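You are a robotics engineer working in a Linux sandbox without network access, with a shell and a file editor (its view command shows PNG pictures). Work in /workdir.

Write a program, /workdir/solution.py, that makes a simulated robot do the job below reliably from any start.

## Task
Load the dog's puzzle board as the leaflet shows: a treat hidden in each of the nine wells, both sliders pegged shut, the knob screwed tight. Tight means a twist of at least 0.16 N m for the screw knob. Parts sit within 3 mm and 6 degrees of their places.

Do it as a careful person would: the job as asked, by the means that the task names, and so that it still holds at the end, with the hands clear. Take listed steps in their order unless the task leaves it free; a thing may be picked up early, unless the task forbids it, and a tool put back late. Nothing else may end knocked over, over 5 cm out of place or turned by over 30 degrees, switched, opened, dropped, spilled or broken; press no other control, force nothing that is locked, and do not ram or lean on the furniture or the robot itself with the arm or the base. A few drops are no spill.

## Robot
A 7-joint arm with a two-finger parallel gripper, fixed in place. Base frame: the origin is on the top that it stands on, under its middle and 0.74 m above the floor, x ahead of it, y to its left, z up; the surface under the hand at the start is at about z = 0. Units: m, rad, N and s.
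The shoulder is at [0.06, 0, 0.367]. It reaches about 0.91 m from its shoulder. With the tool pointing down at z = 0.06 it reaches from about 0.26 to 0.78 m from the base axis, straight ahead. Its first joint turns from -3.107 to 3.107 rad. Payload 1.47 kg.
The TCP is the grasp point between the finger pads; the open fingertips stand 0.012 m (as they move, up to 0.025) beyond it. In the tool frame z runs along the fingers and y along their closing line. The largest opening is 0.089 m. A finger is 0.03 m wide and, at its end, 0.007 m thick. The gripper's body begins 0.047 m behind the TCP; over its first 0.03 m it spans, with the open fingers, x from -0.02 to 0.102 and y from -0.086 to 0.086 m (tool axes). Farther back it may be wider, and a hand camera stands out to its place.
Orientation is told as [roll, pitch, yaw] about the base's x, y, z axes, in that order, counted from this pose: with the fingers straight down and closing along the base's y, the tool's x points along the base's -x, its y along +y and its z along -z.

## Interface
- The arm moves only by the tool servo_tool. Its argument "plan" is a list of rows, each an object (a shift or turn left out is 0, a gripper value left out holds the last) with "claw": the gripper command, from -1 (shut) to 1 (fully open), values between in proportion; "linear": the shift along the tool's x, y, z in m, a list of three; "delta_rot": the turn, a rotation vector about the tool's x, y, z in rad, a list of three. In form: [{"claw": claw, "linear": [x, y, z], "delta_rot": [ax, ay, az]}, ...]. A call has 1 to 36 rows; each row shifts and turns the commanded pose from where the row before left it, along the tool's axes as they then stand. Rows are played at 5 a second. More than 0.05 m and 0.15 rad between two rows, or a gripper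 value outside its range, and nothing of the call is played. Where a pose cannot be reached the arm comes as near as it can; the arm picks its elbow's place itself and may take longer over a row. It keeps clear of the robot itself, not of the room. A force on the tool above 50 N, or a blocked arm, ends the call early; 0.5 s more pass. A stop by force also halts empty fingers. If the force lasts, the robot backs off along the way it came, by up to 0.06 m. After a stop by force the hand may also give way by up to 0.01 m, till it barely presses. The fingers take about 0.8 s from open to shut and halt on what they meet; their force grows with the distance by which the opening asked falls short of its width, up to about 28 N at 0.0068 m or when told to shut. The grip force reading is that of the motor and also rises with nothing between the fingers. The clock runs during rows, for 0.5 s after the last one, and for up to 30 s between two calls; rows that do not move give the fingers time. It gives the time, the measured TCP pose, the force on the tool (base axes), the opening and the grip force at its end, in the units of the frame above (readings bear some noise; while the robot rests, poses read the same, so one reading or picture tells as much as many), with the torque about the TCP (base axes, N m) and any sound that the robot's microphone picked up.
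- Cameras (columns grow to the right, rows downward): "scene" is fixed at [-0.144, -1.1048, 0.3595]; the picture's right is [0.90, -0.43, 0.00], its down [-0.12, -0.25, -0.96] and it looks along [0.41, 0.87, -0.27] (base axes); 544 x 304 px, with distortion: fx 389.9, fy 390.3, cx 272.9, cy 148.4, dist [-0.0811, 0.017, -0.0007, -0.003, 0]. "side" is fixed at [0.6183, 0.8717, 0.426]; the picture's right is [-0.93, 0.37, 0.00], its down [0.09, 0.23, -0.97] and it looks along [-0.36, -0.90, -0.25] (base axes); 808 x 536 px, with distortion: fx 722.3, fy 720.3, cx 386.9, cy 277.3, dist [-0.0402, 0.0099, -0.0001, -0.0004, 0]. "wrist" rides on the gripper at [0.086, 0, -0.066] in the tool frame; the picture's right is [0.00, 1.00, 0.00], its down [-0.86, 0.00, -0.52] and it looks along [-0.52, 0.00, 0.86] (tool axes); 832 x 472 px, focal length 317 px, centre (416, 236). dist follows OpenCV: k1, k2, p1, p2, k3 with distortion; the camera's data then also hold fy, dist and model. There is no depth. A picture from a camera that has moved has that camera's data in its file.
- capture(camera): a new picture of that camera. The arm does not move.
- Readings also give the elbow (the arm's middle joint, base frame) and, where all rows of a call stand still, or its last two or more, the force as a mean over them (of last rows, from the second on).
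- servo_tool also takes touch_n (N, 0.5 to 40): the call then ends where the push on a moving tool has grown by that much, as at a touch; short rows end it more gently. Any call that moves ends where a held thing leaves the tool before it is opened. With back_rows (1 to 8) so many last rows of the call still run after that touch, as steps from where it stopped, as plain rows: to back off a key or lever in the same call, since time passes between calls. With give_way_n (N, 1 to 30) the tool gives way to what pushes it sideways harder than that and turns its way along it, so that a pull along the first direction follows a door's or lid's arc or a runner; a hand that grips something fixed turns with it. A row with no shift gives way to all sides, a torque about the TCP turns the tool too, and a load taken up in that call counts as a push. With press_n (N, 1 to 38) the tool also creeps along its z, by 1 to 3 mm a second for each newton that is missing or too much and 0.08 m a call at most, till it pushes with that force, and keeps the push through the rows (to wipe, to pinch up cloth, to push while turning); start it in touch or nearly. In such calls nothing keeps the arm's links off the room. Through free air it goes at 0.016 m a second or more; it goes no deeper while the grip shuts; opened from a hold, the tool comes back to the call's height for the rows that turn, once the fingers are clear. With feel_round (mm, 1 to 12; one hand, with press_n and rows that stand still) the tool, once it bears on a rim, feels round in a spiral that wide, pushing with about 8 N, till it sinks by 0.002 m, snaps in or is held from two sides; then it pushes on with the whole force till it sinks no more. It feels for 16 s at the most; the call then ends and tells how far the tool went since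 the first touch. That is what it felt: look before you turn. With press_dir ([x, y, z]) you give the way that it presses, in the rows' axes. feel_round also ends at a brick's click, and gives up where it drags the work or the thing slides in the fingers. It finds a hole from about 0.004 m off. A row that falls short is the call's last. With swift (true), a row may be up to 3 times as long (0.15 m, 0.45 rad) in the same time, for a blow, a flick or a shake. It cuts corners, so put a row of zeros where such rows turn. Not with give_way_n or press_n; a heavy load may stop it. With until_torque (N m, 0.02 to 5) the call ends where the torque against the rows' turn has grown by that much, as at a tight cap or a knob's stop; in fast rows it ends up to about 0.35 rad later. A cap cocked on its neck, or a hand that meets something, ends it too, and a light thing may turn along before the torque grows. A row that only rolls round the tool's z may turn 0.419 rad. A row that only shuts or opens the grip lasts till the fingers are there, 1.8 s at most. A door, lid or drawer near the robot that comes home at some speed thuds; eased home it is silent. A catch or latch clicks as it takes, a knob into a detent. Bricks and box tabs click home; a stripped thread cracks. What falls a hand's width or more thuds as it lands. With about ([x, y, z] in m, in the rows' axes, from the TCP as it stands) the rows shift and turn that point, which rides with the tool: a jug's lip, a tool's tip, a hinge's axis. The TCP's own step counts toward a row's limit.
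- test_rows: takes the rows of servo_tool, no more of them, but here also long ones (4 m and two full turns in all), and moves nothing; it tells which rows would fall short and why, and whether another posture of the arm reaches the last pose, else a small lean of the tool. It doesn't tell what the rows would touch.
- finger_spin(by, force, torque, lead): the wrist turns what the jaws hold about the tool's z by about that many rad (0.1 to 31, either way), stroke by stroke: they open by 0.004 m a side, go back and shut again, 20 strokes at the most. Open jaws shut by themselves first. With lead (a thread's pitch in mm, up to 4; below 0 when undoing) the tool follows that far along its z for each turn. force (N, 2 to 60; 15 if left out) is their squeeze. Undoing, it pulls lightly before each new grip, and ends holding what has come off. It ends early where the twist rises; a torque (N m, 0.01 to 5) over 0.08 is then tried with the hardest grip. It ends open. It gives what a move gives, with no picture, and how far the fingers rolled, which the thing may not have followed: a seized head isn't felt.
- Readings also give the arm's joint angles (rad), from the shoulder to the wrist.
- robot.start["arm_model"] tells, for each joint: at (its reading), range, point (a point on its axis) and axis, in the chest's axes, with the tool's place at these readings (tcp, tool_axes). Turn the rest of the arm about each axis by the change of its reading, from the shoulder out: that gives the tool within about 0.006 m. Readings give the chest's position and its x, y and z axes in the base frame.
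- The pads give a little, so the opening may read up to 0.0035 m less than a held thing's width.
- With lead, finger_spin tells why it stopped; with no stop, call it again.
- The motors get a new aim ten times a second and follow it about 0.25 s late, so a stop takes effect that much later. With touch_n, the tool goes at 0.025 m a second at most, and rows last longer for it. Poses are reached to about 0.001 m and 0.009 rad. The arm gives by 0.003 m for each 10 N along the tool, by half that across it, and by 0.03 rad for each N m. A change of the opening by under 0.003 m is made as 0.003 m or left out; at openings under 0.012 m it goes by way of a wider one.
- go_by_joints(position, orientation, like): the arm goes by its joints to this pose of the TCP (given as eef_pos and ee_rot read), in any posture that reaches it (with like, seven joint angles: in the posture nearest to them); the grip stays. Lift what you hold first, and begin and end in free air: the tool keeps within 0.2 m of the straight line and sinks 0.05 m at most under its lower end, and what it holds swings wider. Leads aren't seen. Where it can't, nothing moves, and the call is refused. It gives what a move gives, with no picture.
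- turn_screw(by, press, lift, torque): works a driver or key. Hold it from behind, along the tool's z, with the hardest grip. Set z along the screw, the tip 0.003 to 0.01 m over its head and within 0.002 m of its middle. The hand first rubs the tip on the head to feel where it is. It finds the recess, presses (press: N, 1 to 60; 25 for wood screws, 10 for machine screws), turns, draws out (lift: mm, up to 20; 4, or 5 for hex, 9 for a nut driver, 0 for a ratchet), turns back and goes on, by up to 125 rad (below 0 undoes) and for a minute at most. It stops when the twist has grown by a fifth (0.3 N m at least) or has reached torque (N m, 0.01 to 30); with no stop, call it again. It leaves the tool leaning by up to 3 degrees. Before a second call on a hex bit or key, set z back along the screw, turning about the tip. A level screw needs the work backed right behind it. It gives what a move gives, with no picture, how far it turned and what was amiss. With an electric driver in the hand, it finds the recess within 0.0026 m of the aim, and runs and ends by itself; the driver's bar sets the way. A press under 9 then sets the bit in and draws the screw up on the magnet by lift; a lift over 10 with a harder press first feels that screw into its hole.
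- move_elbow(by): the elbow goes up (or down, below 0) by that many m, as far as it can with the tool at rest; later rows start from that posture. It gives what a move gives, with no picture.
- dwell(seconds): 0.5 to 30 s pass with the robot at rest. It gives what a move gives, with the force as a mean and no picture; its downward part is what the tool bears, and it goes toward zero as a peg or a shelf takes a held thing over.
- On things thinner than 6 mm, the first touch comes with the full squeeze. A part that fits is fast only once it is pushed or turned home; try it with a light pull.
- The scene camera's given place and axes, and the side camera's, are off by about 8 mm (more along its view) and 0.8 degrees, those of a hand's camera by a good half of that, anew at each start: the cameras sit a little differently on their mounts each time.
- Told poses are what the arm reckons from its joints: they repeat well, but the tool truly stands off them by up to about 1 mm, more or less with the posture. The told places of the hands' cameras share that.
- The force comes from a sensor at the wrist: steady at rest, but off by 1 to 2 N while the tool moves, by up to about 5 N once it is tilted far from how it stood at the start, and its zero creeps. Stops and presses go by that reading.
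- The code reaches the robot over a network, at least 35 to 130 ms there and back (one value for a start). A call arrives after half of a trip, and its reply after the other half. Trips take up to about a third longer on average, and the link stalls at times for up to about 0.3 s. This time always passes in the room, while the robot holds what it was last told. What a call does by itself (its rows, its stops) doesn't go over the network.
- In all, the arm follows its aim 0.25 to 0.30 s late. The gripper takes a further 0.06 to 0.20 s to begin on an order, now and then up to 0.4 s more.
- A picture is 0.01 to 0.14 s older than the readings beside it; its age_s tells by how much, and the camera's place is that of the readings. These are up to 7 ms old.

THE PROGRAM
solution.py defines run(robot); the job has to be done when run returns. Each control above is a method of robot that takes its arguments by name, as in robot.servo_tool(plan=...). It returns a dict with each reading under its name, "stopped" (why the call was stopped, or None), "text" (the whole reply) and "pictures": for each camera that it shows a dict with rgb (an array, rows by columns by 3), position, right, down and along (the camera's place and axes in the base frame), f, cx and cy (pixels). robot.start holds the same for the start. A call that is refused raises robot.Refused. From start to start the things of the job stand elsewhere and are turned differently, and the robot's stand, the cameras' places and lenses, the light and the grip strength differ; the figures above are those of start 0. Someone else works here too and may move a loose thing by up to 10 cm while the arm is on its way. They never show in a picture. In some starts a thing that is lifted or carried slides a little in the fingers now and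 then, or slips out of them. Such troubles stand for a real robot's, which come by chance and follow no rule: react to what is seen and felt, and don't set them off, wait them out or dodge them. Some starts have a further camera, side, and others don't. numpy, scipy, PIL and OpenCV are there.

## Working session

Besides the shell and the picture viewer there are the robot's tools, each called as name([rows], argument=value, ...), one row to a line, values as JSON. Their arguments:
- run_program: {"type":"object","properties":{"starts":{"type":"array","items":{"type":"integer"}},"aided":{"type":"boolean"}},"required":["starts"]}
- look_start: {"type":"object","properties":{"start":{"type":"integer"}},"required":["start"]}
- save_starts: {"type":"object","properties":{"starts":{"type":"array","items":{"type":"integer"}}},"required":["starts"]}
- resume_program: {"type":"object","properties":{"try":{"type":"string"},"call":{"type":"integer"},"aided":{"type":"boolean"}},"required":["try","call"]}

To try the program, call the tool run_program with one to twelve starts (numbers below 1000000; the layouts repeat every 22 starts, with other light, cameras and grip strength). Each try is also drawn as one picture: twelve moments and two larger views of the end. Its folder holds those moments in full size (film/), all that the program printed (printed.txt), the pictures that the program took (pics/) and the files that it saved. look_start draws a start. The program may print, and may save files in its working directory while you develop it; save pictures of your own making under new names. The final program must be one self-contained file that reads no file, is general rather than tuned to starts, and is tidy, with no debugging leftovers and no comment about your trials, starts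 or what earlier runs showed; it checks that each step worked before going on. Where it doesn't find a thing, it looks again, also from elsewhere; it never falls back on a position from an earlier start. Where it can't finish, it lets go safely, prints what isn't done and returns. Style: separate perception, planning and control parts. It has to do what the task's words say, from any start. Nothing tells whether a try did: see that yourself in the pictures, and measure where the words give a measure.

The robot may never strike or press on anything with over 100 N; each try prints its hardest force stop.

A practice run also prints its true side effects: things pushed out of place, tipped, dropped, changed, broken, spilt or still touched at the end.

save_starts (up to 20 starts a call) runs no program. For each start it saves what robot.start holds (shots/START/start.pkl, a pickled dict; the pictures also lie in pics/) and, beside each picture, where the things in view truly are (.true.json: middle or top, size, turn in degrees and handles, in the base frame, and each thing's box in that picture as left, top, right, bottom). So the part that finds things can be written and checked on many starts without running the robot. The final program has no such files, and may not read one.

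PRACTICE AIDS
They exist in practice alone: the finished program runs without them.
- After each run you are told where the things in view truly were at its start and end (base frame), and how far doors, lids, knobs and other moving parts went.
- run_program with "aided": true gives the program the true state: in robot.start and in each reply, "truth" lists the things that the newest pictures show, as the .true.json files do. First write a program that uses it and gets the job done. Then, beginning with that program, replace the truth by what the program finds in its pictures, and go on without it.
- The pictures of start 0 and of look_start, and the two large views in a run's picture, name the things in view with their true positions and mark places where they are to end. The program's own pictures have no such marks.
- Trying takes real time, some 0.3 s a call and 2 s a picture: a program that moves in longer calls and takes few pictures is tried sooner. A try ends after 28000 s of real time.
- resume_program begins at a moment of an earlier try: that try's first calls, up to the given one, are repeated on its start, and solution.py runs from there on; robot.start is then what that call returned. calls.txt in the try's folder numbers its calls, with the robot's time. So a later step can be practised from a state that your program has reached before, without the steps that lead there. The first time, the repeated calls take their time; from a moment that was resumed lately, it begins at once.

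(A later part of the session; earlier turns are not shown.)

```bash
cd /workdir; cat src/g_plan.py src/h_control.py
```

```text
# =============================================================================
# Planning: reach, clearance, viewpoints and routes
# =============================================================================

MAX_SWIVEL = 2.5
HEADINGS = np.arange(24) * np.pi / 12


def hand_pose(position, heading, lean=0.0, roll=0.0):
    """The tool pointing down with its camera toward heading; a lean above zero swings the fingers that way."""
    return shift(*position) @ turn(z=heading) @ turn(x=np.pi + roll) @ turn(y=lean)


def hand_angles(pose):
    """The heading, lean and roll of hand_pose."""
    heading, roll, lean = Rotation.from_matrix(np.diag([1, -1, -1]) @ pose[:3, :3]).as_euler("ZXY")
    return -heading, lean, roll


def polar(position):
    """Distance and direction of a place from the arm's first axis."""
    dx, dy = position[0] - SHOULDER[0], position[1] - SHOULDER[1]
    return float(np.hypot(dx, dy)), float(np.arctan2(dy, dx))


def from_polar(radius, azimuth, z):
    return np.array([SHOULDER[0] + radius * np.cos(azimuth), SHOULDER[1] + radius * np.sin(azimuth), z])


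def swivel(pose):
    """How far the last joint is turned from the middle of its range, where the camera faces the robot."""
    return wrap(hand_angles(pose)[0] - polar(pose[:3, 3])[1])


def raised(pose, by):
    return shift(z=by) @ pose


def arm_chain(poses):
    """The wrist's two points and the elbow for each tool pose, with the elbow up."""
    axis = poses[:, :3, 2]
    flange = poses[:, :3, 3] - 0.2467 * axis
    outward = unit((flange - SHOULDER) * (1, 1, 0))
    wrist = flange - 0.076 * unit(outward - axis * (outward * axis).sum(1, keepdims=True))
    span = np.linalg.norm(wrist - SHOULDER, axis=1, keepdims=True)
    along = np.clip((0.298 ** 2 - 0.351 ** 2 + span ** 2) / (2 * span), -0.298, 0.298)
    toward = unit(wrist - SHOULDER)
    elbow = SHOULDER + toward * along + np.cross(toward, np.cross(UP, outward)) * np.sqrt(0.298 ** 2 - along ** 2)
    return flange, wrist, elbow


def reach_strain(poses):
    """0 where the arm stands easily, rising to 1 where it is about fully folded or stretched."""
    span = np.linalg.norm(arm_chain(poses)[1] - SHOULDER, axis=1)
    return np.maximum(0, np.maximum((0.150 - span) / 0.047, (span - 0.612) / 0.032))


def hand_balls(opening):
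    """The hand as balls (x, y, z, radius) in the tool frame; the fingers' corners are bare points."""
    inner, tip = opening / 2, tip_reach(opening)
    balls = [(0.09, 0, -0.074, 0.025), (0.06, 0, -0.105, 0.014), (-0.043, 0, -0.105, 0.029),
             (0, 0, -0.068, 0.025), (0, 0, -0.15, 0.047), (0, 0, -0.2, 0.05)]
    for s in (-1, 1):
        for x in np.linspace(-0.015, 0.015, 5):
            balls += [(x, s * (inner + y), tip - z, 0) for y, z in ((0, 0), (0.007, 0), (0.0105, 0.014), (0.0105, 0.026))]
        balls += [(x, s * (inner + 0.011), tip - 0.044, 0.013) for x in (-0.008, 0.008)]
        balls += [(0, s * (inner + 0.028), tip - 0.074, 0.018), (0, s * 0.035, -0.068, 0.025),
                  (0, s * 0.022, -0.105, 0.04)]
    return np.array(balls, float)


def clearances(poses, balls, obstacles):
    """For each obstacle and tool pose, the gap to the nearest part of the hand, its load or the forearm."""
    flange, wrist, elbow = arm_chain(poses)
    links = np.stack([flange, wrist] + [wrist + (elbow - wrist) * s for s in (0.2, 0.4, 0.6, 0.8, 1)], axis=1)
    hand = balls[:, :3] @ poses[:, :3, :3].transpose(0, 2, 1) + poses[:, None, :3, 3]
    gaps = []
    for obstacle in obstacles:
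        nearest = (obstacle.distance(hand) - balls[:, 3]).min(1)
        if obstacle.top > 0.15 and obstacle is not ROBOT_COLUMN:
            nearest = np.minimum(nearest, obstacle.distance(links).min(1) - 0.06)
        gaps.append(nearest)
    return np.array(gaps)


def near(obstacles, poses, within=0.2):
    """Leaves out the low obstacles that are far from all these tool poses."""
    return [o for o in obstacles if o.top > 0.09 or o.distance(poses[:, :3, 3]).min() < within]


def pose_cost(poses, balls, obstacles, least_gap):
    """How awkward each tool pose is; infinite where it is out of reach or too near to something."""
    gaps = clearances(poses, balls, near(obstacles, poses))
    strain = reach_strain(poses)
    turned = np.abs([swivel(p) for p in poses])
    sideways = np.abs((np.cross(unit((poses[:, :3, 3] - SHOULDER) * (1, 1, 0)), poses[:, :3, 2]))[:, 2])
    cost = 3 * np.exp(-np.maximum(gaps, 0) / 0.004).max(0) + 2 * strain + 0.15 * turned ** 2 + 6 * sideways ** 2
    return np.where((gaps.min(0) > least_gap) & (strain < 1) & (turned < MAX_SWIVEL), cost, np.inf)


def viewpoints(target, distance, obstacles, current, opening=FULL_OPENING, wish=None):
    """Tool poses whose camera is aimed at the target, the best first. wish adds a cost to each pose."""
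    poses, costs = [], []
    for heading, lean in itertools.product(HEADINGS, (-0.3, -0.15, 0.0, 0.2, 0.4, 0.55)):
        pose = hand_pose((0, 0, 0), heading, lean)
        pose = shift(*(target - apply(pose @ CAMERA_MOUNT, (0, 0, distance)))) @ pose
        poses.append(pose)
        costs.append(1.0 * (0.3 - lean) ** 2 + (wish(pose) if wish else 0.3 * abs(swivel(pose) - swivel(current))))
    costs = costs + pose_cost(np.array(poses), hand_balls(opening), obstacles, 0.02)
    return [poses[i] for i in np.argsort(costs) if np.isfinite(costs[i])]


def straight(start, goal, step=0.04, spin=0.12):
    """Poses along a straight line, one for each row, with a gentle start and stop."""
    way, change = goal[:3, 3] - start[:3, 3], rotvec(inverse(start) @ goal)
    return [shift(*(way * s)) @ start @ turn(*(change * s)) for s in shares(max(norm(way) / step, norm(change) / spin))]


def shares(rows):
    count = max(1, int(np.ceil(rows)))
    if rows < 0.4:
        return np.ones(1)
    return np.r_[(np.arange(count) + 0.5) / count, 1.0]


def sweep(start, goal, bow, timing):
    """Poses from start to goal. bow 0 is a straight line, 1 an arc about the robot, more a wider one."""
    (r0, a0), (r1, a1) = polar(start[:3, 3]), polar(goal[:3, 3])
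    first, last = (np.r_[swivel(p), hand_angles(p)[1:]] for p in (start, goal))

    def at(s):
        line = start[:3, 3] + (goal[:3, 3] - start[:3, 3]) * s
        arc = from_polar(r0 + (r1 - r0) * s + 0.3 * max(bow - 1, 0) * s * (1 - s), a0 + (a1 - a0) * s, line[2])
        position = arc if bow else line
        turned, lean, roll = first + (last - first) * np.clip((s - timing[0]) / (timing[1] - timing[0]), 0, 1)
        return hand_pose(position, polar(position)[1] + turned, lean, roll)

    fine = np.linspace(0, 1, 17)
    probes = [at(s) for s in fine]
    steps = [inverse(a) @ b for a, b in zip(probes, probes[1:])]
    effort = np.r_[0, np.cumsum([max(norm(d[:3, 3]) / 0.042, norm(rotvec(d)) / 0.13, 1e-6) for d in steps])]
    return [at(s) for s in np.interp(shares(effort[-1]) * effort[-1], effort, fine)]


def routes(start, goal, balls, obstacles):
    """Clear ways between two tool poses as lists of row poses, low and short ones first."""
    ends = np.array([start, goal])
    margin = np.minimum(0.014, clearances(ends, balls, obstacles).min(1) - 0.0015)
    strain = max(0.3, reach_strain(ends).max() + 0.1)
    low, high = sorted((start[2, 3], goal[2, 3]))
    heights = [low] + [h for h in high + np.array([0, 0.02, 0.04, 0.07, 0.11, 0.17, 0.25]) if h < max(high + 0.01, 0.46)]
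    for allowed, height in itertools.product((strain, 1.0), heights):
        a, b = (raised(p, max(0, height - p[2, 3])) for p in ends)
        for bow, timing in itertools.product((0, 1, 2), ((0, 1), (0, 0.4), (0.6, 1))):
            way = (straight(start, a) if height > start[2, 3] else []) + sweep(a, b, bow, timing)
            way += straight(b, goal) if height > goal[2, 3] else []
            poses = np.array([start] + way)
            poses = np.concatenate([poses, (poses[1:] + poses[:-1]) / 2])
            if reach_strain(poses).max() <= allowed and (clearances(poses, balls, obstacles).min(1) > margin).all():
                yield way


# =============================================================================
# Planning: grips
# =============================================================================

LEANS = (0.0, -0.15, 0.15, -0.3, 0.3, -0.45, 0.45, 0.6)
JAW_PLAY = 0.014
HOVER = 0.045


@dataclass(eq=False)
class Transfer:
    """How to move a thing: the tool's pose on the part, the width there, and the part's turn in its seat."""
    grip: np.ndarray
    width: float
    yaw: float
    cost: float


def grip_pose(kind, heading, lean):
    """The tool's pose in the frame of a part that it holds, and the width between the jaws."""
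    width = kind.widths[0] if len(kind.widths) == 1 else kind.widths[int(round(heading / (np.pi / 2))) % 2]
    tips = max(kind.tips, kind.lowest_tip + 0.015 * abs(np.sin(lean)))
    middle = (tips + kind.height) / 2
    if width is None or kind.height - tips < 0.005:
        return None, None
    return hand_pose((0, 0, middle), heading, lean) @ shift(z=(middle - tips) / np.cos(lean) - tip_reach(width)), width


def load_balls(kind, held):
    """A held part as points in the tool's frame."""
    points = []
    for body in kind.bodies:
        xs, ys = (np.linspace(-h, h, int(h / 0.005) + 2) for h in (body.half_x, body.half_y))
        grid = cuboid(xs, ys, (body.bottom, body.top))
        if body.corner:
            grid[:, :2] *= np.minimum(1, body.corner / (np.linalg.norm(grid[:, :2], axis=1, keepdims=True) + 1e-9))
        points.append(apply(held, grid))
    return np.pad(np.vstack(points), ((0, 0), (0, 1)))


def release_height(seat, board, grip, yaw, width):
    """How low a part can be brought before the fingers would touch the board."""
    tool = board @ seat.entry(seat.floor) @ turn(z=yaw) @ grip
    lifts = np.arange(0, 0.035, 0.0005)
    gaps = clearances(np.array([raised(tool, z) for z in lifts]), hand_balls(width + 0.008),
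                      [body.at(board) for body in BOARD_BODY[:1] + BOARD_BODY[2:]]).min(0)
    return seat.floor + lifts[np.argmax(gaps > 0.0014)]


def stop_cost(poses, width, obstacles):
    """The cost of working at these tool poses and of hovering above them."""
    balls = hand_balls(width + JAW_PLAY)
    return np.maximum(pose_cost(poses, balls, obstacles, 0.001), pose_cost(raised(poses, HOVER), balls, obstacles, 0.004))


def transfers(thing, seat, board, obstacles):
    """The ways to take a thing and bring it to its seat without a new grip, the best first."""
    kind, found = thing.kind, []
    steps = range(0, 24, 1 if len(kind.widths) == 1 else 6)
    for lean in LEANS[:1] if kind is KNOB and seat.rim else LEANS:
        grips = {step: grip_pose(kind, HEADINGS[step], lean) for step in range(24)}
        for width in {grips[step][1] for step in steps} - {None}:
            usable = [step for step in steps if grips[step][1] == width]
            taking = stop_cost(np.array([thing.pose @ grips[step][0] for step in usable]), width, obstacles)
            if not np.isfinite(taking).any():
                continue
            grips_at_seat = [turn(z=heading - HEADINGS[usable[0]]) @ grips[usable[0]][0] for heading in HEADINGS]
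            z = seat.floor if kind is not TREAT or not seat.rim else RAIL_TOP + 0.002 - kind.tips + 0.015 * abs(np.sin(lean))
            giving = np.max([stop_cost(np.array([board @ shift(seat.x, seat.y + dy, z) @ grip for grip in grips_at_seat]),
                                       width - 0.006, obstacles) for dy in {0.0, seat.slide}], axis=0)
            giving += 3 * np.cos(HEADINGS) ** 2 if seat.slide else 0
            stride = int(round(kind.period / HEADINGS[1])) if seat.keyed else 1
            for step, cost in zip(usable, taking):
                end = min(range(step % stride, 24, stride), key=lambda s: giving[s])
                found.append(Transfer(grips[step][0], width, HEADINGS[end] - HEADINGS[step],
                                      cost + giving[end] + 2.5 * abs(lean) + 5 * width))
    return sorted((t for t in found if np.isfinite(t.cost)), key=lambda t: t.cost)


# =============================================================================
# Control: the arm, the jaws and the hand's camera
# =============================================================================

class Arm:
    """Turns poses into the robot's rows and keeps its latest readings."""

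    def __init__(self, robot):
        self.robot = robot
        self.mount_fix = None
        self.bias = np.zeros(3)
        self.read(robot.start)

    def read(self, reply):
        self.reply = reply
        self.tool = shift(*(reply["eef_pos"] + self.bias))
        self.tool[:3, :3] = Rotation.from_euler("xyz", reply["ee_rot"]).as_matrix() @ np.diag([-1.0, 1.0, -1.0])
        self.opening = reply["opening"]
        self.force = np.array(reply["contact_force"], float)
        self.stopped = reply["stopped"]

    def rows(self, poses):
        steps = [inverse(a) @ b for a, b in zip([self.tool] + poses, poses)]
        return [{"linear": step[:3, 3].tolist(), "delta_rot": rotvec(step).tolist()} for step in steps]

    def can_follow(self, poses):
        stride = int(np.ceil(len(poses) / 36))
        return "every row is in reach" in self.robot.test_rows(plan=self.rows(poses[::-stride][::-1]))["text"]

    def follow(self, poses, opening=None, **options):
        """Plays the poses as rows. Tells whether the tool got to the last one unhindered."""
        for first in range(0, len(poses), 36):
            part = poses[first:first + 36]
            plan = self.rows(part)
            if opening is not None:
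                plan[0]["claw"] = float(np.clip(2 * opening / FULL_OPENING - 1, -1, 1))
            self.read(self.robot.servo_tool(plan=plan, **options))
            error = inverse(part[-1]) @ self.tool
            if self.stopped or norm(error[:3, 3]) > 0.007 or norm(rotvec(error)) > 0.03:
                return False
        return True

    def line(self, goal, step=0.04, **options):
        return self.follow(straight(self.tool, goal, step), **options)

    def settle(self, goal):
        """Goes to a nearby pose and takes out what the joints' play leaves over."""
        self.line(goal, 0.02)
        for _ in range(2):
            if gap(goal, self.tool) > 0.0005:
                self.follow([goal])

    def jaws(self, opening):
        self.follow([self.tool], opening)

    def spin(self, by, **options):
        self.read(self.robot.finger_spin(by=by, **options))
        return self.reply["text"]

    def lift_elbow(self):
        """Brings the elbow back up where it has swung out to the side."""
        if arm_chain(self.tool[None])[2][0, 2] - self.reply["elbow"][2] > 0.02 and reach_strain(self.tool[None])[0] < 0.1:
            try:
                self.read(self.robot.move_elbow(by=0.2))
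            except self.robot.Refused:
                pass

    def change_posture(self, goal):
        """Goes to the goal by the joints, ending with the elbow up and the last joint near its middle."""
        angles = Rotation.from_matrix(goal[:3, :3] @ np.diag([-1.0, 1.0, -1.0])).as_euler("xyz")
        like = [polar(goal[:3, 3])[1], -0.3, 0.0, 2.2, 0.0, 1.0, -float(swivel(goal))]
        self.read(self.robot.go_by_joints(position=goal[:3, 3].tolist(), orientation=angles.tolist(), like=like))

    def look(self):
        """A picture of the hand's camera; the camera's pose is the steadier reading of the tool's, too."""
        view = View(self.robot.capture(camera="wrist")["pictures"]["wrist"], self.opening, self.mount_fix)
        self.bias = view.tool[:3, 3] - self.reply["eef_pos"]
        self.tool = view.tool
        return view
```

```bash
cd /workdir; cat src/i_job.py; cat tools/lib.py tools/pic.py; ls tools
```

```text
# =============================================================================
# The job
# =============================================================================

HIGH = 0.40


@dataclass(eq=False)
class Load:
    """The thing in the hand, its pose in the tool's frame and the jaws' opening on it."""
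    thing: Thing
    held: np.ndarray
    opening: float


class Job:
    def __init__(self, robot):
        self.arm = Arm(robot)
        self.scene = Scene()
        self.load = None
        self.done = {}

    # ---- getting about ----

    def travel(self, goal, opening=None):
        """Goes to a pose by a clear way. Tells whether there was one."""
        arm = self.arm
        balls = hand_balls(arm.opening)
        if opening is not None:
            balls = np.vstack([balls, hand_balls(opening)])
        if self.load:
            balls = np.vstack([balls, load_balls(self.load.thing.kind, self.load.held)])
        for way in itertools.islice(routes(arm.tool, goal, balls, self.scene.obstacles()), 0, 16, 2):
            if arm.can_follow(way):
                arrived = arm.follow(way, opening)
                self.check_load()
                if not arrived:
                    raise Setback(f"the arm stopped on its way: {arm.stopped}")
                arm.lift_elbow()
                return True
        return False

    def check_load(self):
        if self.load and self.arm.opening < self.load.opening - 0.006:
            name, self.load = self.load.thing.kind.name, None
            raise Setback(f"the {name} slipped out of the fingers")

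    def observe(self):
        """Takes a picture and learns from it. Gives the picture and the board as that has it."""
        view = self.arm.look()
        if not view.calibrated:
            return view, find_board(view, self.scene.board)
        hidden = np.zeros(view.shape, bool)
        if self.load:
            kind = self.load.thing.kind
            held = fit_held(view, kind, self.load.held)
            self.load.held = self.load.held if held is None else held
            hidden = view.silhouette(kind.at(view.tool @ self.load.held), 6)
        board = self.scene.track_board(view, hidden)
        self.scene.notice(view, hidden)
        return view, board

    def look_at(self, target, distance, wish=None):
        for pose in viewpoints(np.asarray(target, float), distance, self.scene.obstacles(), self.arm.tool, wish=wish)[:4]:
            if self.travel(pose, FULL_OPENING):
                return self.observe()
        return None, None

    # ---- the survey ----

    def search_board(self):
        """Looks down from high up, first at the start and then from farther along the table."""
        arm = self.arm
        radius, azimuth = polar(arm.tool[:3, 3])
        radius = np.clip(radius, 0.40, 0.48)
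        arm.line(raised(arm.tool, max(0.0, HIGH - arm.tool[2, 3])), opening=FULL_OPENING)
        arm.change_posture(hand_pose(from_polar(radius, azimuth, HIGH), azimuth, 0.3))
        views, left = [], [azimuth + 0.4 * k for k in (1, -1, 2, -2, 3, -3, 4, -4)]
        while True:
            views.append(arm.look())
            board = find_board(views[-1])
            if board is not None:
                return levelled(board), views
            table = find_table(views)[0]
            inward = [a for a in left if abs(a) < 2.4 and polygon_distance(from_polar(radius, a, 0)[None, :2], table) < -0.12]
            if not inward:
                raise Setback("the board isn't in sight")
            left.remove(inward[0])
            self.travel(hand_pose(from_polar(radius, inward[0], HIGH), inward[0], 0.3))

    def overview(self):
        """High views of the board and of the table beyond both its ends."""
        spots = [apply(self.scene.board, (x, 0.06, 0)) for x in (-0.27, 0.02, 0.33)]
        spots.sort(key=lambda spot: polar(spot)[1])
        if norm(spots[0] - self.arm.tool[:3, 3]) > norm(spots[-1] - self.arm.tool[:3, 3]):
            spots.reverse()
        views = []
        for radius, azimuth in map(polar, spots):
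            lean = float(np.interp(radius, (0.25, 0.55), (0.2, 0.5)))
            if self.travel(hand_pose(from_polar(np.clip(radius + 0.06, 0.40, 0.60), azimuth, HIGH), azimuth, lean)):
                views.append(self.arm.look())
        return views

    def survey(self):
        """Finds the board, the room's fixtures, the camera's true mount and the loose parts."""
        arm, scene = self.arm, self.scene
        scene.board, first = self.search_board()
        scene.map_room(first)
        for _ in range(3):
            seen = [(view, find_board(view, scene.board)) for view in self.overview()]
            high = [view for view, _ in seen]
            scene.board = next((levelled(board) for _, board in seen[::-1] if board is not None), scene.board)
            scene.map_room(first + high)
            for turned, distance in ((-1.7, 0.23), (0.0, 0.20), (1.7, 0.23)):
                seen.append(self.look_at(apply(scene.board, (0, 0.03, BOARD_TOP)), distance,
                                         lambda pose: 3 * abs(swivel(pose) - turned) + 6 * abs(hand_angles(pose)[1])))
            sightings = [(view, board) for view, board in seen if board is not None]
            if len(sightings) >= 4:
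                mount_fix, board, errors = calibrate(sightings)
                print('calibrated', mount_fix[:3, 3] * 1e3, rotvec(mount_fix) * 1e3, errors * 1e3)  #DBG
                if errors.max() < 0.0035:
                    break
        else:
            raise Setback("the board wasn't seen steadily")
        arm.mount_fix, scene.board = mount_fix, board
        for view, _ in seen:
            if view is not None:
                view.correct(mount_fix)
                scene.notice(view, view.fingers)
        print('loose', [sum(t.kind is k for t in scene.loose) for k in KINDS])  #DBG

    # ---- taking ----

    def choose(self, seat):
        """A loose thing for a seat and the way to bring it there."""
        scene, options = self.scene, []
        for thing in scene.loose:
            if thing.kind is seat.kind:
                options += [(t, thing) for t in transfers(thing, seat, scene.board, scene.obstacles(thing))[:3]]
        return sorted(options, key=lambda option: option[0].cost)

    def take(self, seat):
        arm, scene = self.arm, self.scene
        for transfer, thing in self.choose(seat)[:5]:
            if self.travel(raised(thing.pose @ transfer.grip, HOVER), transfer.width + JAW_PLAY):
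                break
        else:
            raise Setback(f"no way to a {seat.kind.name}")
        expected = thing.pose
        view, _ = self.observe()
        if thing.seen_in is not view:
            if thing in scene.loose:
                scene.loose.remove(thing)
            raise Setback(f"the {seat.kind.name} isn't where it was")
        period = thing.kind.period
        change = wrap(yaw_of(thing.pose) - yaw_of(expected), period) if period else 0.0
        thing.pose = flat_pose(*thing.pose[:3, 3], yaw_of(expected) + change)
        goal = thing.pose @ transfer.grip
        print('  take', thing.pose[:3, 3], round(np.degrees(yaw_of(thing.pose))), 'off', round(gap(expected, thing.pose) * 1e3, 1), round(np.degrees(change)), 'swivel/lean', round(swivel(goal), 2), round(hand_angles(goal)[1], 2), 'cost', round(transfer.cost, 2), arm.reply['joint angles'])  #DBG
        if not arm.follow(straight(arm.tool, raised(goal, thing.kind.height - thing.kind.tips + 0.008), 0.02)):
            raise Setback("the arm stopped above the part")
        arm.line(goal, 0.005, touch_n=6)
        if arm.tool[2, 3] > goal[2, 3] + 0.003:
            arm.line(raised(goal, HOVER))
            raise Setback(f"the fingers met something beside the {seat.kind.name}")
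        arm.jaws(0.0)
        offset = (inverse(arm.tool) @ goal)[:3, 3]
        print('  gripped', arm.opening, arm.reply['grip_force'], offset * 1e3)  #DBG
        if not -0.0055 < arm.opening - transfer.width < 0.002:
            arm.jaws(transfer.width + JAW_PLAY)
            arm.line(raised(arm.tool, HOVER))
            raise Setback(f"the jaws didn't close on the {seat.kind.name}")
        scene.loose.remove(thing)
        self.load = Load(thing, shift(offset[0], 0, offset[2]) @ inverse(transfer.grip), arm.opening)
        arm.line(raised(arm.tool, 0.03), 0.02)
        self.check_load()
        return transfer

    # ---- putting ----

    def aim_at(self, seat, yaw):
        """Hovers over the seat and measures the board and the load. Gives the tool's pose for a part's height."""
        scene, board = self.scene, self.scene.board
        height = max(seat.rim, RAIL_TOP) + 0.014
        for _ in range(4):
            if not self.travel(board @ seat.entry(height) @ turn(z=yaw) @ inverse(self.load.held)):
                raise Setback(f"no way to the place of the {seat.name}")
            view, board = self.observe()
            if board is None:
                raise Setback("the board isn't where it was")
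            print('  aim', board[:3, 3], round(np.degrees(yaw_of(board)), 2), rotvec(inverse(levelled(board)) @ board)[:2] * 1e3, 'swivel', round(swivel(view.tool), 2), self.arm.reply['joint angles'])  #DBG
            if gap(view.tool @ self.load.held, board @ seat.entry(height)) < 0.006:
                return board
        raise Setback(f"the {seat.name} won't come over its place")

    def let_go(self, play=0.008):
        arm = self.arm
        opening, self.load = self.load.opening + play + 0.002, None
        arm.jaws(opening)
        arm.line(raised(arm.tool, HOVER + 0.005), 0.02)

    def put(self, seat, transfer):
        arm, load = self.arm, self.load
        board = self.aim_at(seat, transfer.yaw)

        def tool_for(z, dy=0.0):
            return board @ shift(y=dy) @ seat.entry(z) @ turn(z=transfer.yaw) @ inverse(load.held)

        def where():
            return (inverse(board @ seat.home()) @ arm.tool @ load.held)[:3, 3]

        if seat.kind is TREAT:
            z = release_height(seat, board, inverse(load.held), transfer.yaw, transfer.width)
            arm.settle(tool_for(z + 0.006))
            arm.line(tool_for(z), 0.003, touch_n=4)
        else:
            arm.settle(tool_for(seat.rim + 0.003))
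            print('  above', where() * 1e3)  #DBG
            arm.line(tool_for(seat.floor - 0.001), 0.002, touch_n=8)
        print('  down', where() * 1e3, arm.stopped, arm.force)  #DBG
        self.check_load()
        if seat.slide and where()[2] < 0.002:
            arm.line(tool_for(seat.floor + 0.0004, -seat.slide), 0.004, touch_n=8)
            print('  slid', where() * 1e3, arm.stopped, arm.force)  #DBG
        if seat.kind is KNOB:
            for _ in range(8):
                arm.spin(6.0, force=20, torque=0.2, lead=1.25)
                print('  spun', where() * 1e3, {k: v for k, v in arm.reply.items() if k in ('stopped', 'wrist_torque', 'fingers rolled', 'strokes', 'contact_force', 'joint angles')}, arm.reply['text'].split('strokes')[-1])  #DBG
                arm.look()
                if arm.stopped or arm.reply['fingers rolled'] < 5.5:
                    break
        self.done[seat] = Thing(seat.kind, seat.home())
        self.scene.placed.append(self.done[seat])
        self.let_go()
        self.observe()

    def run(self):
        self.survey()
        for seat in SEATS:
            print(seat.name, seat.x)  #DBG
            for _ in range(2):
                try:
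                    self.put(seat, self.take(seat))
                    break
                except Setback as setback:
                    print('SETBACK', setback)  #DBG
                    if self.load:
                        return


def run(robot):
    Job(robot).run()
import glob,pickle,json,sys,time
for f in sorted(glob.glob('/workdir/src/*.py')): exec(compile(open(f).read(),f,'exec'))
np.set_printoptions(suppress=True,linewidth=200)
def save(name,im): cv2.imwrite(name,np.ascontiguousarray(im[:,:,::-1]))
def tile(ims,cols):
    ims=list(ims)
    while len(ims)%cols: ims.append(ims[0]*0)
    return np.vstack([np.hstack(ims[i:i+cols]) for i in range(0,len(ims),cols)])
def zoom(view,box,k,pts=(),cols=((0,255,0),(255,0,255),(0,0,255))):
    x0,y0=int(box[0]),int(box[1]);x1,y1=x0+int(round(box[2]-box[0])),y0+int(round(box[3]-box[1]))
    pad=cv2.copyMakeBorder(view.rgb,300,300,300,300,cv2.BORDER_CONSTANT)
    im=cv2.resize(pad[y0+300:y1+300,x0+300:x1+300],None,fx=k,fy=k,interpolation=cv2.INTER_CUBIC)
    for P,c in zip(pts,cols):
        for u in P: cv2.circle(im,tuple(int(round(a)) for a in np.clip((u-(x0,y0)+.5)*k-.5,-9999,9999)),1,c,-1)
    return im
def load(run,idx=None,fix='own'):
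    L=pickle.load(open(run+'/views.pkl','rb'));out=[]
    last=L[-1]['fix']
    for i,d in enumerate(L):
        if idx is not None and i not in idx: out.append(None);continue
        T=d['told'];v=View(dict(rgb=cv2.imdecode(d['jpg'],1),right=T[:3,0],down=T[:3,1],along=T[:3,2],position=T[:3,3],f=d['focal'][0],cx=416.,cy=236.),d['opening'],d['fix'] if fix=='own' else last)
        v.info=d;out.append(v)
    return out
# pic.py run cols scale idx[:x0,y0,x1,y1] ...
exec(open('/workdir/tools/lib.py').read())
run,cols,k=sys.argv[1],int(sys.argv[2]),float(sys.argv[3])
A=[a.split(':') for a in sys.argv[4:]];V=load(run,[int(a[0]) for a in A]);ims=[];box=(0,0,832,472)
for a in A:
    if len(a)>1: box=eval(a[1])
    z=zoom(V[int(a[0])],box,k).copy();cv2.putText(z,a[0],(3,18),0,.6,(255,0,0),2);ims.append(z)
save('/tmp/a.png',tile(ims,cols))
build.sh
devtail.py
e1.py
lib.py
m2.py
m3.py
m4.py
m5.py
m6.py
m7.py
measure_board.py
pic.py
tile.py
```

```bash
cd /workdir; cat runs/010_start5/log.txt | cut -c1-400; echo ------; cat runs/010_start12/log.txt | cut -c1-400; ls runs/010_start5
```

```text
[21 p6] calibrated [-0.078 -1.745 -6.669] [0.534 6.154 3.676] [1.834 0.535 1.066 1.072 0.375 0.733]
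[21 p6] loose [3, 2, 1, 2, 2, 1, 9]
[21 p6] slider -0.126
[24 p7]   take [ 0.203 -0.22   0.   ] 9 off 1.3 0 swivel/lean -0.42 0.0 cost 1.56 [-0.688, 0.016, -0.297, 2.976, 0.005, 0.152, 0.421]
[27 p7]   gripped 0.016 24.1 [-0.02  -0.488  0.291]
[31 p8]    held slider 0.99 [ 0.034 -0.189  0.279] [ 0.021 -0.    -0.1  ]
[31 p8]   aim [ 0.265  0.065 -0.   ] -94.22 [-0.887 -0.211] swivel -0.87 [0.323, -0.014, 0.478, 2.948, 0.035, 0.211, 0.843]
[34 p8]   above [  0.602 -56.079  12.57 ]
[35 p8]   down [  0.108 -55.828  -0.232] None [-0.2 -0.3  1.6]
[36 p8]   slid [-0.175  0.962 -0.281] None [ 0.1 -1.   0.1]
[39 p9] slider 0.126
[42 p10]   take [ 0.129 -0.205 -0.   ] 61 off 0.9 0 swivel/lean 0.73 -0.15 cost 2.16 [-0.775, -0.079, -0.48, 3.011, -0.422, 0.34, -0.342]
[45 p10]   gripped 0.016 23.6 [-0.344  0.77  -0.345]
[49 p11]    held slider 0.86 [-0.406 -0.189  0.113] [ 0.005 -0.081  0.507]
[49 p11]   aim [ 0.265  0.064 -0.   ] -94.21 [-0.292  0.075] swivel 0.26 [-0.202, -0.216, -0.155, 3.117, -0.199, 0.394, -0.087]
[51 p11]   above [ -0.308 -56.139  13.385]
[52 p11]   down [ -0.273 -54.669   0.056] stopped in row 9: the force on the tool changed by as much as was asked; the commanded pose now lies on the row's line, as far along as the tool got [-0.1 -0.1  0.2]
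[53 p11]   slid [ 0.129 -0.838  0.009] None [0.  0.2 0.1]
[56 p12] peg -0.126
[59 p13]   take [ 0.086 -0.279 -0.   ] 4 off 1.5 0 swivel/lean -0.03 0.15 cost 1.38 [-1.18, -0.079, -0.407, 3.032, -0.353, 0.042, 0.267]
[62 p13]   gripped 0.016 24.0 [-0.349  0.47   0.519]
[66 p14]    held peg 0.82 [0.295 0.449 0.062] [-0.001  0.189  1.027]
[66 p14]   aim [ 0.266  0.064 -0.001] -94.2 [-0.474 -0.117] swivel -0.55 [0.147, -0.148, 0.682, 3.011, 0.005, 0.126, 0.634]
[67 p14]   above [-0.186  0.09  22.806]
[68 p14]   down [0.382 0.441 3.506] stopped in row 13: the force on the tool changed by as much as was asked; the commanded pose now lies on the row's line, as far along as the tool got [0.  0.2 0. ]
[71 p15] peg 0.126
[74 p16]   take [ 0.143 -0.388 -0.   ] 6 off 0.7 0 swivel/lean -0.1 -0.15 cost 1.67 [-0.838, 0.346, -0.504, 2.36, 0.309, 0.656, -0.136]
[77 p16]   gripped 0.016 23.4 [-0.139 -0.544 -0.409]
[81 p17]    held peg 0.79 [-0.13  -0.354 -0.005] [ 0.012 -0.146  0.808]
[81 p17]   aim [ 0.266  0.064 -0.   ] -94.19 [-0.894  0.558] swivel -0.29 [-0.236, -0.279, -0.119, 3.06, 0.005, 0.503, 0.243]
[82 p17]   above [ 0.382  0.084 23.552]
[83 p17]   down [0.906 1.056 4.753] stopped in row 13: the force on the tool changed by as much as was asked; the commanded pose now lies on the row's line, as far along as the tool got [ 1.  -0.2  0.5]
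[86 p18] bar 0.0
[89 p19]   take [ 0.399  0.307 -0.   ] 63 off 0.7 0 swivel/lean 0.36 0.0 cost 2.19 [0.407, 0.49, 0.3, 2.265, -0.332, 0.431, -0.115]
[92 p19]   gripped 0.036 23.7 [ 0.379 -0.728 -0.344]
[96 p20]    held bar 0.92 [-0.303 -0.275  0.333] [ 0.001 -0.062  0.215]
[96 p20]   aim [ 0.266  0.064 -0.001] -94.22 [0.836 1.219] swivel 1.19 [0.124, -0.267, 0.316, 3.145, 0.309, 0.264, -1.37]
[97 p20]   above [ 0.278 -0.286 27.957]
[98 p20]   down [-0.233  0.6   12.558] stopped in row 11: the force on the tool changed by as much as was asked; the commanded pose now lies on the row's line, as far along as the tool got [-0.1 -0.2 -0.3]
[101 p21] knob 0.0
[104 p22]   take [ 0.259 -0.374 -0.   ] 0 off 0.4 0 swivel/lean 0.03 0.0 cost 1.71 [-0.887, 0.389, -0.169, 2.407, 0.185, 0.353, -0.168]
[107 p22]   gripped 0.0292 24.3 [-0.223 -0.627  0.158]
[111 p23]    held knob 0.89 [-0.172 -0.2    0.425] [-0.076 -0.043  0.052]
[111 p23]   aim [ 0.266  0.064 -0.   ] -94.19 [-0.402  0.144] swivel -0.12 [0.127, -0.288, 0.304, 3.145, 0.321, 0.279, -0.072]
[114 p23]   above [-0.559  0.024 15.996]
[115 p23]   down [-0.512  0.592 10.995] stopped in row 6: the force on the tool changed by as much as was asked; the commanded pose now lies on the row's line, as far along as the tool got [-0.3 -0.2  0.3]
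[116 p23]   spun [ 0.43  -0.324 10.394] {'stopped': None, 'contact_force': [-0.3, -0.2, 0.2], 'wrist_torque': [0.05, -0.05, -0.01], 'joint angles': [0.201, -0.143, 0.171, 3.136, 0.159, 0.152, -0.251], 'fingers rolled': 6.004, 'strokes': 3} : 3
[118 p24]   spun [ 0.232 -0.285 10.271] {'stopped': None, 'contact_force': [-0.4, -0.1, 0.3], 'wrist_torque': [0.03, -0.07, 0.0], 'joint angles': [0.274, -0.141, 0.054, 3.136, 0.044, 0.152, -0.463], 'fingers rolled': 6.004, 'strokes': 3} : 3
[120 p25]   spun [ 1.223 -0.56   9.388] {'stopped': None, 'contact_force': [-0.1, -0.2, 0.7], 'wrist_torque': [0.03, -0.03, -0.01], 'joint angles': [0.344, -0.133, -0.044, 3.131, 0.007, 0.155, -0.733], 'fingers rolled': 6.004, 'strokes': 4} : 4
[122 p26]   spun [ 0.476 -0.163  7.827] {'stopped': None, 'contact_force': [-0.2, 0.0, 0.2], 'wrist_torque': [0.0, -0.04, 0.0], 'joint angles': [0.394, -0.122, -0.108, 3.128, -0.023, 0.15, -0.993], 'fingers rolled': 6.004, 'strokes': 4} : 4
[124 p27]   spun [ 0.649 -0.423  7.138] {'stopped': None, 'contact_force': [-0.1, -0.3, 0.4], 'wrist_torque': [0.05, -0.04, 0.01], 'joint angles': [0.454, -0.115, -0.182, 3.122, -0.054, 0.152, -1.262], 'fingers rolled': 6.004, 'strokes': 4} : 4
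[126 p28]   spun [ 0.341 -0.187  5.668] {'stopped': None, 'contact_force': [-0.2, -0.2, 0.3], 'wrist_torque': [0.03, -0.05, -0.01], 'joint angles': [0.049, -0.105, 0.38, 3.114, 0.393, 0.15, 1.314], 'fingers rolled': 6.004, 'strokes': 3} : 3
[128 p29]   spun [-0.057 -0.839  5.658] {'stopped': 'the twist at the wrist rose to the torque asked for', 'contact_force': [0.0, -0.2, 0.3], 'wrist_torque': [0.03, -0.01, 0.0], 'joint angles': [0.255, -0.101, 0.127, 3.121, 0.288, 0.136, 0.166], 'fingers rolled': 2.775, 'strokes': 3} : 3
stopped: the twist at the wrist rose to the torque asked for
[132 p31] block -0.045
[135 p32]   take [ 0.291 -0.279  0.   ] 80 off 2.0 0 swivel/lean 0.7 -0.15 cost 2.25 [-0.555, 0.302, -0.264, 2.529, -0.014, 0.44, -0.621]
[138 p32]   gripped 0.0608 23.4 [ 0.244  0.192 -0.051]
[142 p33]    held block 0.93 [-0.232  0.028 -0.278] [ 0.001 -0.016  0.117]
[142 p33]   aim [ 0.265  0.065 -0.   ] -94.29 [-0.923  1.418] swivel -0.75 [0.426, -0.176, 0.319, 3.129, 0.539, 0.319, 0.29]
[143 p33]   above [-0.086  0.006 11.343]
[144 p33]   down [-0.023  0.722  0.244] stopped in row 8: the force on the tool changed by as much as was asked; the commanded pose now lies on the row's line, as far along as the tool got [-0.9  0.   0.1]
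[147 p34] block 0.045
[150 p35]   take [ 0.296 -0.152  0.   ] 96 off 0.3 0 swivel/lean 0.66 -0.3 cost 3.73 [-0.353, 0.182, -0.127, 2.684, -0.276, 0.545, -0.311]
[153 p35]   gripped 0.0608 23.6 [-0.012 -0.104  0.614]
[157 p36]    held block 0.9 [-0.035  0.035  0.151] [-0.093  0.05  -0.154]
[157 p36]   aim [ 0.265  0.064 -0.   ] -94.24 [-0.824  0.672] swivel -0.24 [0.03, -0.211, 0.117, 3.133, 0.171, 0.522, 0.054]
[159 p36]   above [-0.509 -0.336 11.551]
[160 p36]   down [-0.39   0.587  7.138] stopped in row 6: the force on the tool changed by as much as was asked; the commanded pose now lies on the row's line, as far along as the tool got [ 0.  -0.6  0.3]
[163 p37] cup -0.064
[166 p38]   take [ 0.378 -0.312 -0.   ] 0 off 0.7 0 swivel/lean -0.01 0.0 cost 0.1 [-0.572, 0.356, -0.19, 2.34, 0.154, 0.452, -0.101]
[169 p38]   gripped 0.0157 24.2 [-0.01  -0.366  0.179]
[173 p39]    held cup 0.87 [ 0.093 -0.267  0.205] [-0.002 -0.008  0.095]
[173 p39]   aim [ 0.265  0.064 -0.   ] -94.26 [-0.406 -0.33 ] swivel 0.02 [0.127, -0.01, 0.298, 2.845, 0.0, 0.309, -0.021]
[174 p39]   above [-0.583 -0.017 13.244]
[175 p39]   down [ 0.054 -0.077  0.04 ] None [ 0.3 -0.5  1.1]
[178 p40] cup 0.0
[181 p41]   take [ 0.354 -0.235 -0.   ] -6 off 2.4 0 swivel/lean 0.05 0.0 cost 0.12 [-0.457, 0.208, -0.192, 2.588, 0.11, 0.353, -0.131]
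[184 p41]   gripped 0.0157 23.5 [ 0.352  0.184 -0.548]
[188 p42]    held cup 0.85 [ 0.002 -0.142  0.117] [0.004 0.    0.009]
[188 p42]   aim [ 0.265  0.064 -0.   ] -94.26 [-0.698 -0.487] swivel -0.02 [-0.005, -0.077, 0.239, 2.93, 0.063, 0.29, -0.017]
[189 p42]   above [ 0.241  0.209 14.127]
[190 p42]   down [ 0.481  0.94  -0.473] None [-0.3 -0.5  0.9]
[193 p43] cup 0.064
[196 p44]   take [ 0.365 -0.168 -0.   ] -2 off 1.1 0 swivel/lean -0.57 0.0 cost 0.15 [-0.436, 0.136, -0.059, 2.691, 0.01, 0.314, 0.574]
[199 p44]   gripped 0.016 23.5 [-0.097  0.502 -0.158]
[203 p45]    held cup 0.86 [ 0.349 -0.261  0.166] [-0.005 -0.011 -0.073]
[203 p45]   aim [ 0.265  0.064 -0.   ] -94.27 [-0.332 -0.248] swivel -0.05 [-0.145, -0.113, 0.148, 2.972, 0.058, 0.283, 0.016]
[204 p45]   above [ 0.479 -0.17  13.254]
[205 p45]   down [ 0.296  0.926 -0.046] None [-0.2 -0.5  2.4]
------
[21 p6] calibrated [ 2.583 -1.305  4.014] [-1.154  2.44   7.354] [1.517 0.445 1.486 0.951 1.073 0.725]
[21 p6] loose [3, 2, 1, 2, 2, 1, 9]
[21 p6] slider -0.126
[24 p7]   take [ 0.105 -0.497 -0.   ] 4 off 1.4 0 swivel/lean -0.02 0.0 cost 1.46 [-1.473, 0.529, -0.005, 2.105, 0.009, 0.513, 0.009]
[27 p7]   gripped 0.0161 24.2 [-0.206 -0.282  0.221]
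[31 p8]    held slider 0.91 [-0.504  0.294  0.543] [ 0.042  0.004 -0.075]
[31 p8]   aim [ 0.252 -0.25  -0.   ] -103.08 [0.466 1.673] swivel 0.33 [-0.831, -0.136, 0.361, 3.075, 0.279, 0.204, -0.52]
[33 p8]   above [  0.351 -56.488  13.063]
[34 p8]   down [  0.172 -55.773  -0.243] stopped in row 9: the force on the tool changed by as much as was asked; the commanded pose now lies on the row's line, as far along as the tool got [-1.3  1.   5.8]
[35 p8]   slid [ -0.355 -48.999  -0.548] stopped in row 4: the force on the tool changed by as much as was asked; the commanded pose now lies on the row's line, as far along as the tool got [0.5 0.3 0.3]
[38 p9] slider 0.126
[41 p10]   take [ 0.193 -0.497 -0.   ] 9 off 0.7 0 swivel/lean -0.11 0.0 cost 1.57 [-1.468, 0.565, 0.155, 2.046, -0.159, 0.55, 0.22]
[44 p10]   gripped 0.0161 24.0 [ 0.216  0.4   -0.32 ]
[48 p11]    held slider 0.84 [-0.342  0.352  0.472] [0.036 0.004 0.034]
[48 p11]   aim [ 0.252 -0.25  -0.   ] -103.03 [ 0.462 -0.535] swivel 0.98 [-1.719, 0.297, 0.456, 2.52, -0.353, 0.379, -0.723]
[49 p11]   above [ -0.024 -56.377  14.014]
[50 p11]   down [  0.208 -56.001  -0.387] None [0.5 1.3 3.4]
[51 p11]   slid [-0.594 -0.099 -0.315] None [0.2 0.2 0.3]
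[54 p12] peg -0.126
[57 p13]   take [ 0.215 -0.626 -0.   ] 9 off 0.9 0 swivel/lean -0.08 0.15 cost 1.3 [-1.435, 0.782, 0.127, 1.618, -0.176, 0.604, 0.199]
[60 p13]   gripped 0.0156 24.1 [0.037 0.231 0.252]
[64 p14]    held peg 0.96 [0.147 0.029 0.25 ] [ 0.109 -0.087 -0.471]
[64 p14]   aim [ 0.252 -0.249 -0.001] -103.05 [0.73  1.594] swivel 0.03 [-0.738, -0.23, 0.429, 3.11, 0.644, 0.117, -0.454]
[67 p14]   above [-0.675 -2.3   21.58 ]
[68 p14]   down [-0.486 -2.623 21.481] stopped in row 1: the force on the tool changed by as much as was asked; the commanded pose now lies on the row's line, as far along as the tool got [0.7 0.  1.7]
[71 p15] peg 0.126
[74 p16] SETBACK the peg isn't where it was
[74 p16] SETBACK no way to a peg
[74 p16] bar 0.0
[77 p17]   take [ 0.427  0.    -0.   ] 85 off 1.3 0 swivel/lean 1.48 0.0 cost 2.25 [-0.833, 0.41, 0.695, 2.564, -0.819, 0.363, -0.878]
[80 p17]   gripped 0.0361 23.6 [-0.379  0.398  0.152]
[84 p18]    held bar 0.89 [0.105 0.349 0.09 ] [-0.001  0.04   0.098]
[84 p18]   aim [ 0.253 -0.249 -0.001] -103.1 [ 2.268 -0.219] swivel -0.87 [-1.295, 0.042, 0.356, 2.812, -0.051, 0.286, 0.902]
[87 p18]   above [ 0.336 -0.338 27.931]
[88 p18]   down [ 0.033  0.235 -0.27 ] None [0.  1.1 3.4]
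[91 p19] knob 0.0
[94 p20]   take [ 0.157 -0.686 -0.   ] -10 off 0.3 0 swivel/lean -0.04 0.0 cost 2.05 [-1.532, 1.15, 0.192, 1.0, -0.208, 1.014, 0.138]
[97 p20]   gripped 0.0297 23.8 [ 0.221  0.128 -0.278]
[101 p21]    held knob 0.98 [-0.967  0.387  0.352] [-0.078 -0.022 -0.013]
[101 p21]   aim [ 0.252 -0.249 -0.   ] -103.05 [0.29  1.192] swivel -0.09 [-1.466, 0.033, 0.529, 2.819, -0.038, 0.298, 0.11]
[103 p21]   above [-0.002  0.181 16.138]
[104 p21]   down [ 0.183  0.734 10.738] stopped in row 6: the force on the tool changed by as much as was asked; the commanded pose now lies on the row's line, as far along as the tool got [ 0.3 -0.1 -0.5]
[105 p21]   spun [1.352 0.226 7.34 ] {'stopped': 'the grip shut on nothing', 'contact_force': [0.1, 0.1, -0.2], 'wrist_torque': [-0.01, 0.0, 0.0], 'joint angles': [-1.34, 0.138, 0.363, 2.793, -0.209, 0.23, -0.283], 'fingers rolled': 2.618, 'strokes': 2} : 2
stopped: the grip shut on nothing
[109 p23] block -0.045
[112 p24]   take [ 0.282 -0.478 -0.   ] 94 off 0.7 0 swivel/lean -0.36 0.0 cost 1.31 [-1.278, 0.604, 0.14, 1.995, -0.154, 0.555, 0.457]
[115 p24]   gripped 0.0348 24.0 [ 0.015 -0.108 -0.204]
[119 p25]    held block 0.9 [ 0.021  0.395 -0.039] [-0.009  0.073 -0.015]
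[119 p25]   aim [ 0.252 -0.249 -0.   ] -103.06 [ 1.003 -0.04 ] swivel -0.85 [-1.173, -0.084, 0.276, 3.063, 0.175, 0.166, 0.724]
[120 p25]   above [ 0.396  0.223 10.737]
[121 p25]   down [ 0.006 -0.258 -0.162] stopped in row 7: the force on the tool changed by as much as was asked; the commanded pose now lies on the row's line, as far along as the tool got [ 0.4  0.  -0.6]
[124 p26] block 0.045
[127 p27]   take [ 0.286 -0.601 -0.   ] 88 off 0.5 0 swivel/lean -0.39 0.0 cost 1.26 [-1.368, 0.932, 0.216, 1.396, -0.241, 0.841, 0.52]
[130 p27]   gripped 0.0348 24.1 [0.931 0.562 0.376]
[134 p28]    held block 0.75 [ 0.148  0.428 -0.078] [-0.005  0.078 -0.005]
[134 p28]   aim [ 0.252 -0.249 -0.   ] -103.04 [1.124 0.672] swivel -0.62 [-1.463, 0.082, 0.26, 2.85, -0.108, 0.209, 0.696]
[135 p28]   above [-0.23   0.436 11.126]
[136 p28]   down [ 0.221 -0.64   0.228] None [0.3 0.2 2.9]
[139 p29] cup -0.064
[142 p30]   take [ 0.39  -0.475 -0.   ] -2 off 0.2 0 swivel/lean -0.11 0.0 cost 0.1 [-1.302, 0.721, 0.38, 1.763, -0.387, 0.733, 0.365]
[145 p30]   gripped 0.0161 23.9 [ 0.107 -0.602 -0.579]
[149 p31]    held cup 0.84 [-0.183  0.489  0.274] [-0.002  0.008 -0.698]
[149 p31]   aim [ 0.252 -0.249 -0.001] -103.06 [0.634 1.264] swivel -0.12 [-1.363, 0.113, 0.681, 2.719, -0.218, 0.342, 0.276]
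[152 p31]   above [ 0.397 -0.013 13.949]
[153 p31]   down [ 0.523 -1.013 -0.149] None [-1.3 -0.1  3.1]
[156 p32] cup 0.0
[159 p33]   take [ 0.376 -0.568 -0.   ] -2 off 0.5 0 swivel/lean -0.02 0.0 cost 0.12 [-1.323, 0.944, 0.374, 1.353, -0.382, 0.923, 0.218]
[162 p33]   gripped 0.0161 24.1 [ 0.054  0.018 -0.267]
[166 p34]    held cup 0.84 [0.552 0.349 0.349] [-0.014 -0.007 -0.678]
[166 p34]   aim [ 0.252 -0.249 -0.001] -103.08 [1.164 0.359] swivel 0.05 [-1.511, 0.202, 0.654, 2.615, -0.335, 0.38, 0.197]
[167 p34]   above [ 0.407  0.113 13.613]
[168 p34]   down [ 0.771 -0.465  0.01 ] None [ 0.2  0.  -0.5]
[171 p35] cup 0.064
[174 p36] SETBACK the cup isn't where it was
[177 p37] SETBACK the cup isn't where it was
calls.txt
film
film.png
log.txt
pics
printed.txt
solution.py
trace.txt
views.pkl
```

```bash
cd /workdir; cat runs/010_start5/printed.txt | cut -c1-600 | head -60; sed -n '/^66 /,/^71 /p;/^96 /,/^101 /p' runs/010_start5/trace.txt | cut -c1-700
```

```text
real 497 cpu 12
66 capture {'camera': 'wrist'} -> pic 14
### [66 p14]    held peg 0.82 [0.295 0.449 0.062] [-0.001  0.189  1.027]
### [66 p14]   aim [ 0.266  0.064 -0.001] -94.2 [-0.474 -0.117] swivel -0.55 [0.147, -0.148, 0.682, 3.011, 0.005, 0.126, 0.634]
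67 servo_tool {'plan': 3} -> clock: 98.0 | eef_pos: [0.2694, 0.1905, 0.0918] | ee_rot: [-0.004, 0.149, -2.974] | contact_force: [0.2, 0.0, 0.4] | wrist_torque: [0.0, 0.03, 0.01] | opening: 0.016 | grip_force: 24.3 | joint angles: [-0.051, 0.063, 0.593, 2.904, -1.08, 0.098, 1.445]
### [67 p14]   above [-0.186  0.09  22.806]
68 servo_tool {'plan': 13, 'touch_n': 8} -> clock: 101.1 | eef_pos: [0.2697, 0.1899, 0.0725] | ee_rot: [-0.004, 0.149, -2.972] | contact_force: [0.0, 0.2, 0.0] | wrist_torque: [-0.03, 0.0, 0.0] | opening: 0.016 | grip_force: 23.8 | joint angles: [0.012, 0.206, 0.485, 2.806, -1.504, 0.138, 1.806] | stopped in row 13: the force on the tool changed by as much as was asked; the commanded pose now lies on the row's line, as far along as the tool got
### [68 p14]   down [0.382 0.441 3.506] stopped in row 13: the force on the tool changed by as much as was asked; the commanded pose now lies on the row's line, as far along as the tool got [0.  0.2 0. ]
69 servo_tool {'plan': 1, 'claw': -0.42} -> clock: 102.2 | eef_pos: [0.2698, 0.19, 0.0725] | ee_rot: [-0.004, 0.149, -2.972] | contact_force: [0.1, 0.2, 0.2] | mean force: [-0.02, 0.22, 0.25] | wrist_torque: [-0.03, 0.01, -0.01] | opening: 0.0256 | grip_force: 0.0 | joint angles: [0.012, 0.206, 0.485, 2.806, -1.504, 0.138, 1.806]
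70 servo_tool {'plan': 4} -> clock: 103.9 | eef_pos: [0.269, 0.19, 0.1224] | ee_rot: [-0.002, 0.152, -2.971] | contact_force: [-0.2, -0.1, 0.3] | wrist_torque: [0.02, -0.03, 0.01] | opening: 0.0256 | grip_force: 0.0 | joint angles: [0.361, -0.173, 0.435, 3.016, -0.087, 0.161, 0.71]
71 capture {'camera': 'wrist'} -> pic 15
96 capture {'camera': 'wrist'} -> pic 20
### [96 p20]    held bar 0.92 [-0.303 -0.275  0.333] [ 0.001 -0.062  0.215]
### [96 p20]   aim [ 0.266  0.064 -0.001] -94.22 [0.836 1.219] swivel 1.19 [0.124, -0.267, 0.316, 3.145, 0.309, 0.264, -1.37]
97 servo_tool {'plan': 2} -> clock: 139.9 | eef_pos: [0.2622, 0.064, 0.0926] | ee_rot: [0.002, -0.003, -1.643] | contact_force: [0.3, 0.0, -0.2] | wrist_torque: [0.02, 0.03, 0.0] | opening: 0.036 | grip_force: 23.8 | joint angles: [0.103, -0.166, 0.319, 3.136, 0.293, 0.171, -1.37]
### [97 p20]   above [ 0.278 -0.286 27.957]
98 servo_tool {'plan': 16, 'touch_n': 8} -> clock: 142.6 | eef_pos: [0.2632, 0.0642, 0.0772] | ee_rot: [-0.001, 0.006, -1.651] | contact_force: [-0.1, -0.2, -0.3] | wrist_torque: [0.04, 0.02, 0.0] | opening: 0.036 | grip_force: 23.9 | joint angles: [0.093, -0.037, 0.312, 3.121, 0.293, 0.058, -1.379] | stopped in row 11: the force on the tool changed by as much as was asked; the commanded pose now lies on the row's line, as far along as the tool got
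### [98 p20]   down [-0.233  0.6   12.558] stopped in row 11: the force on the tool changed by as much as was asked; the commanded pose now lies on the row's line, as far along as the tool got [-0.1 -0.2 -0.3]
99 servo_tool {'plan': 1, 'claw': 0.03} -> clock: 143.9 | eef_pos: [0.2622, 0.064, 0.0773] | ee_rot: [-0.001, 0.006, -1.651] | contact_force: [0.3, -0.1, 0.3] | mean force: [0.18, -0.26, 0.22] | wrist_torque: [0.01, 0.03, -0.01] | opening: 0.0455 | grip_force: 0.0 | joint angles: [0.098, -0.04, 0.311, 3.122, 0.302, 0.058, -1.384]
100 servo_tool {'plan': 4} -> clock: 145.3 | eef_pos: [0.2617, 0.0642, 0.1277] | ee_rot: [-0.002, 0.007, -1.651] | contact_force: [0.0, -0.1, 0.1] | wrist_torque: [0.02, -0.01, 0.0] | opening: 0.0455 | grip_force: 0.1 | joint angles: [0.131, -0.442, 0.293, 3.147, 0.311, 0.436, -1.377]
101 capture {'camera': 'wrist'} -> pic 21
```

```bash
cd /workdir; python3 tools/pic.py runs/010_start5 3 0.62 14 15 18 20 21 23 24 30 31 && cp /tmp/a.png /tmp/b.png; python3 tools/pic.py runs/010_start12 3 0.62 8 9 14 15 16 21 22 36 37
```

```text
(no output)
```

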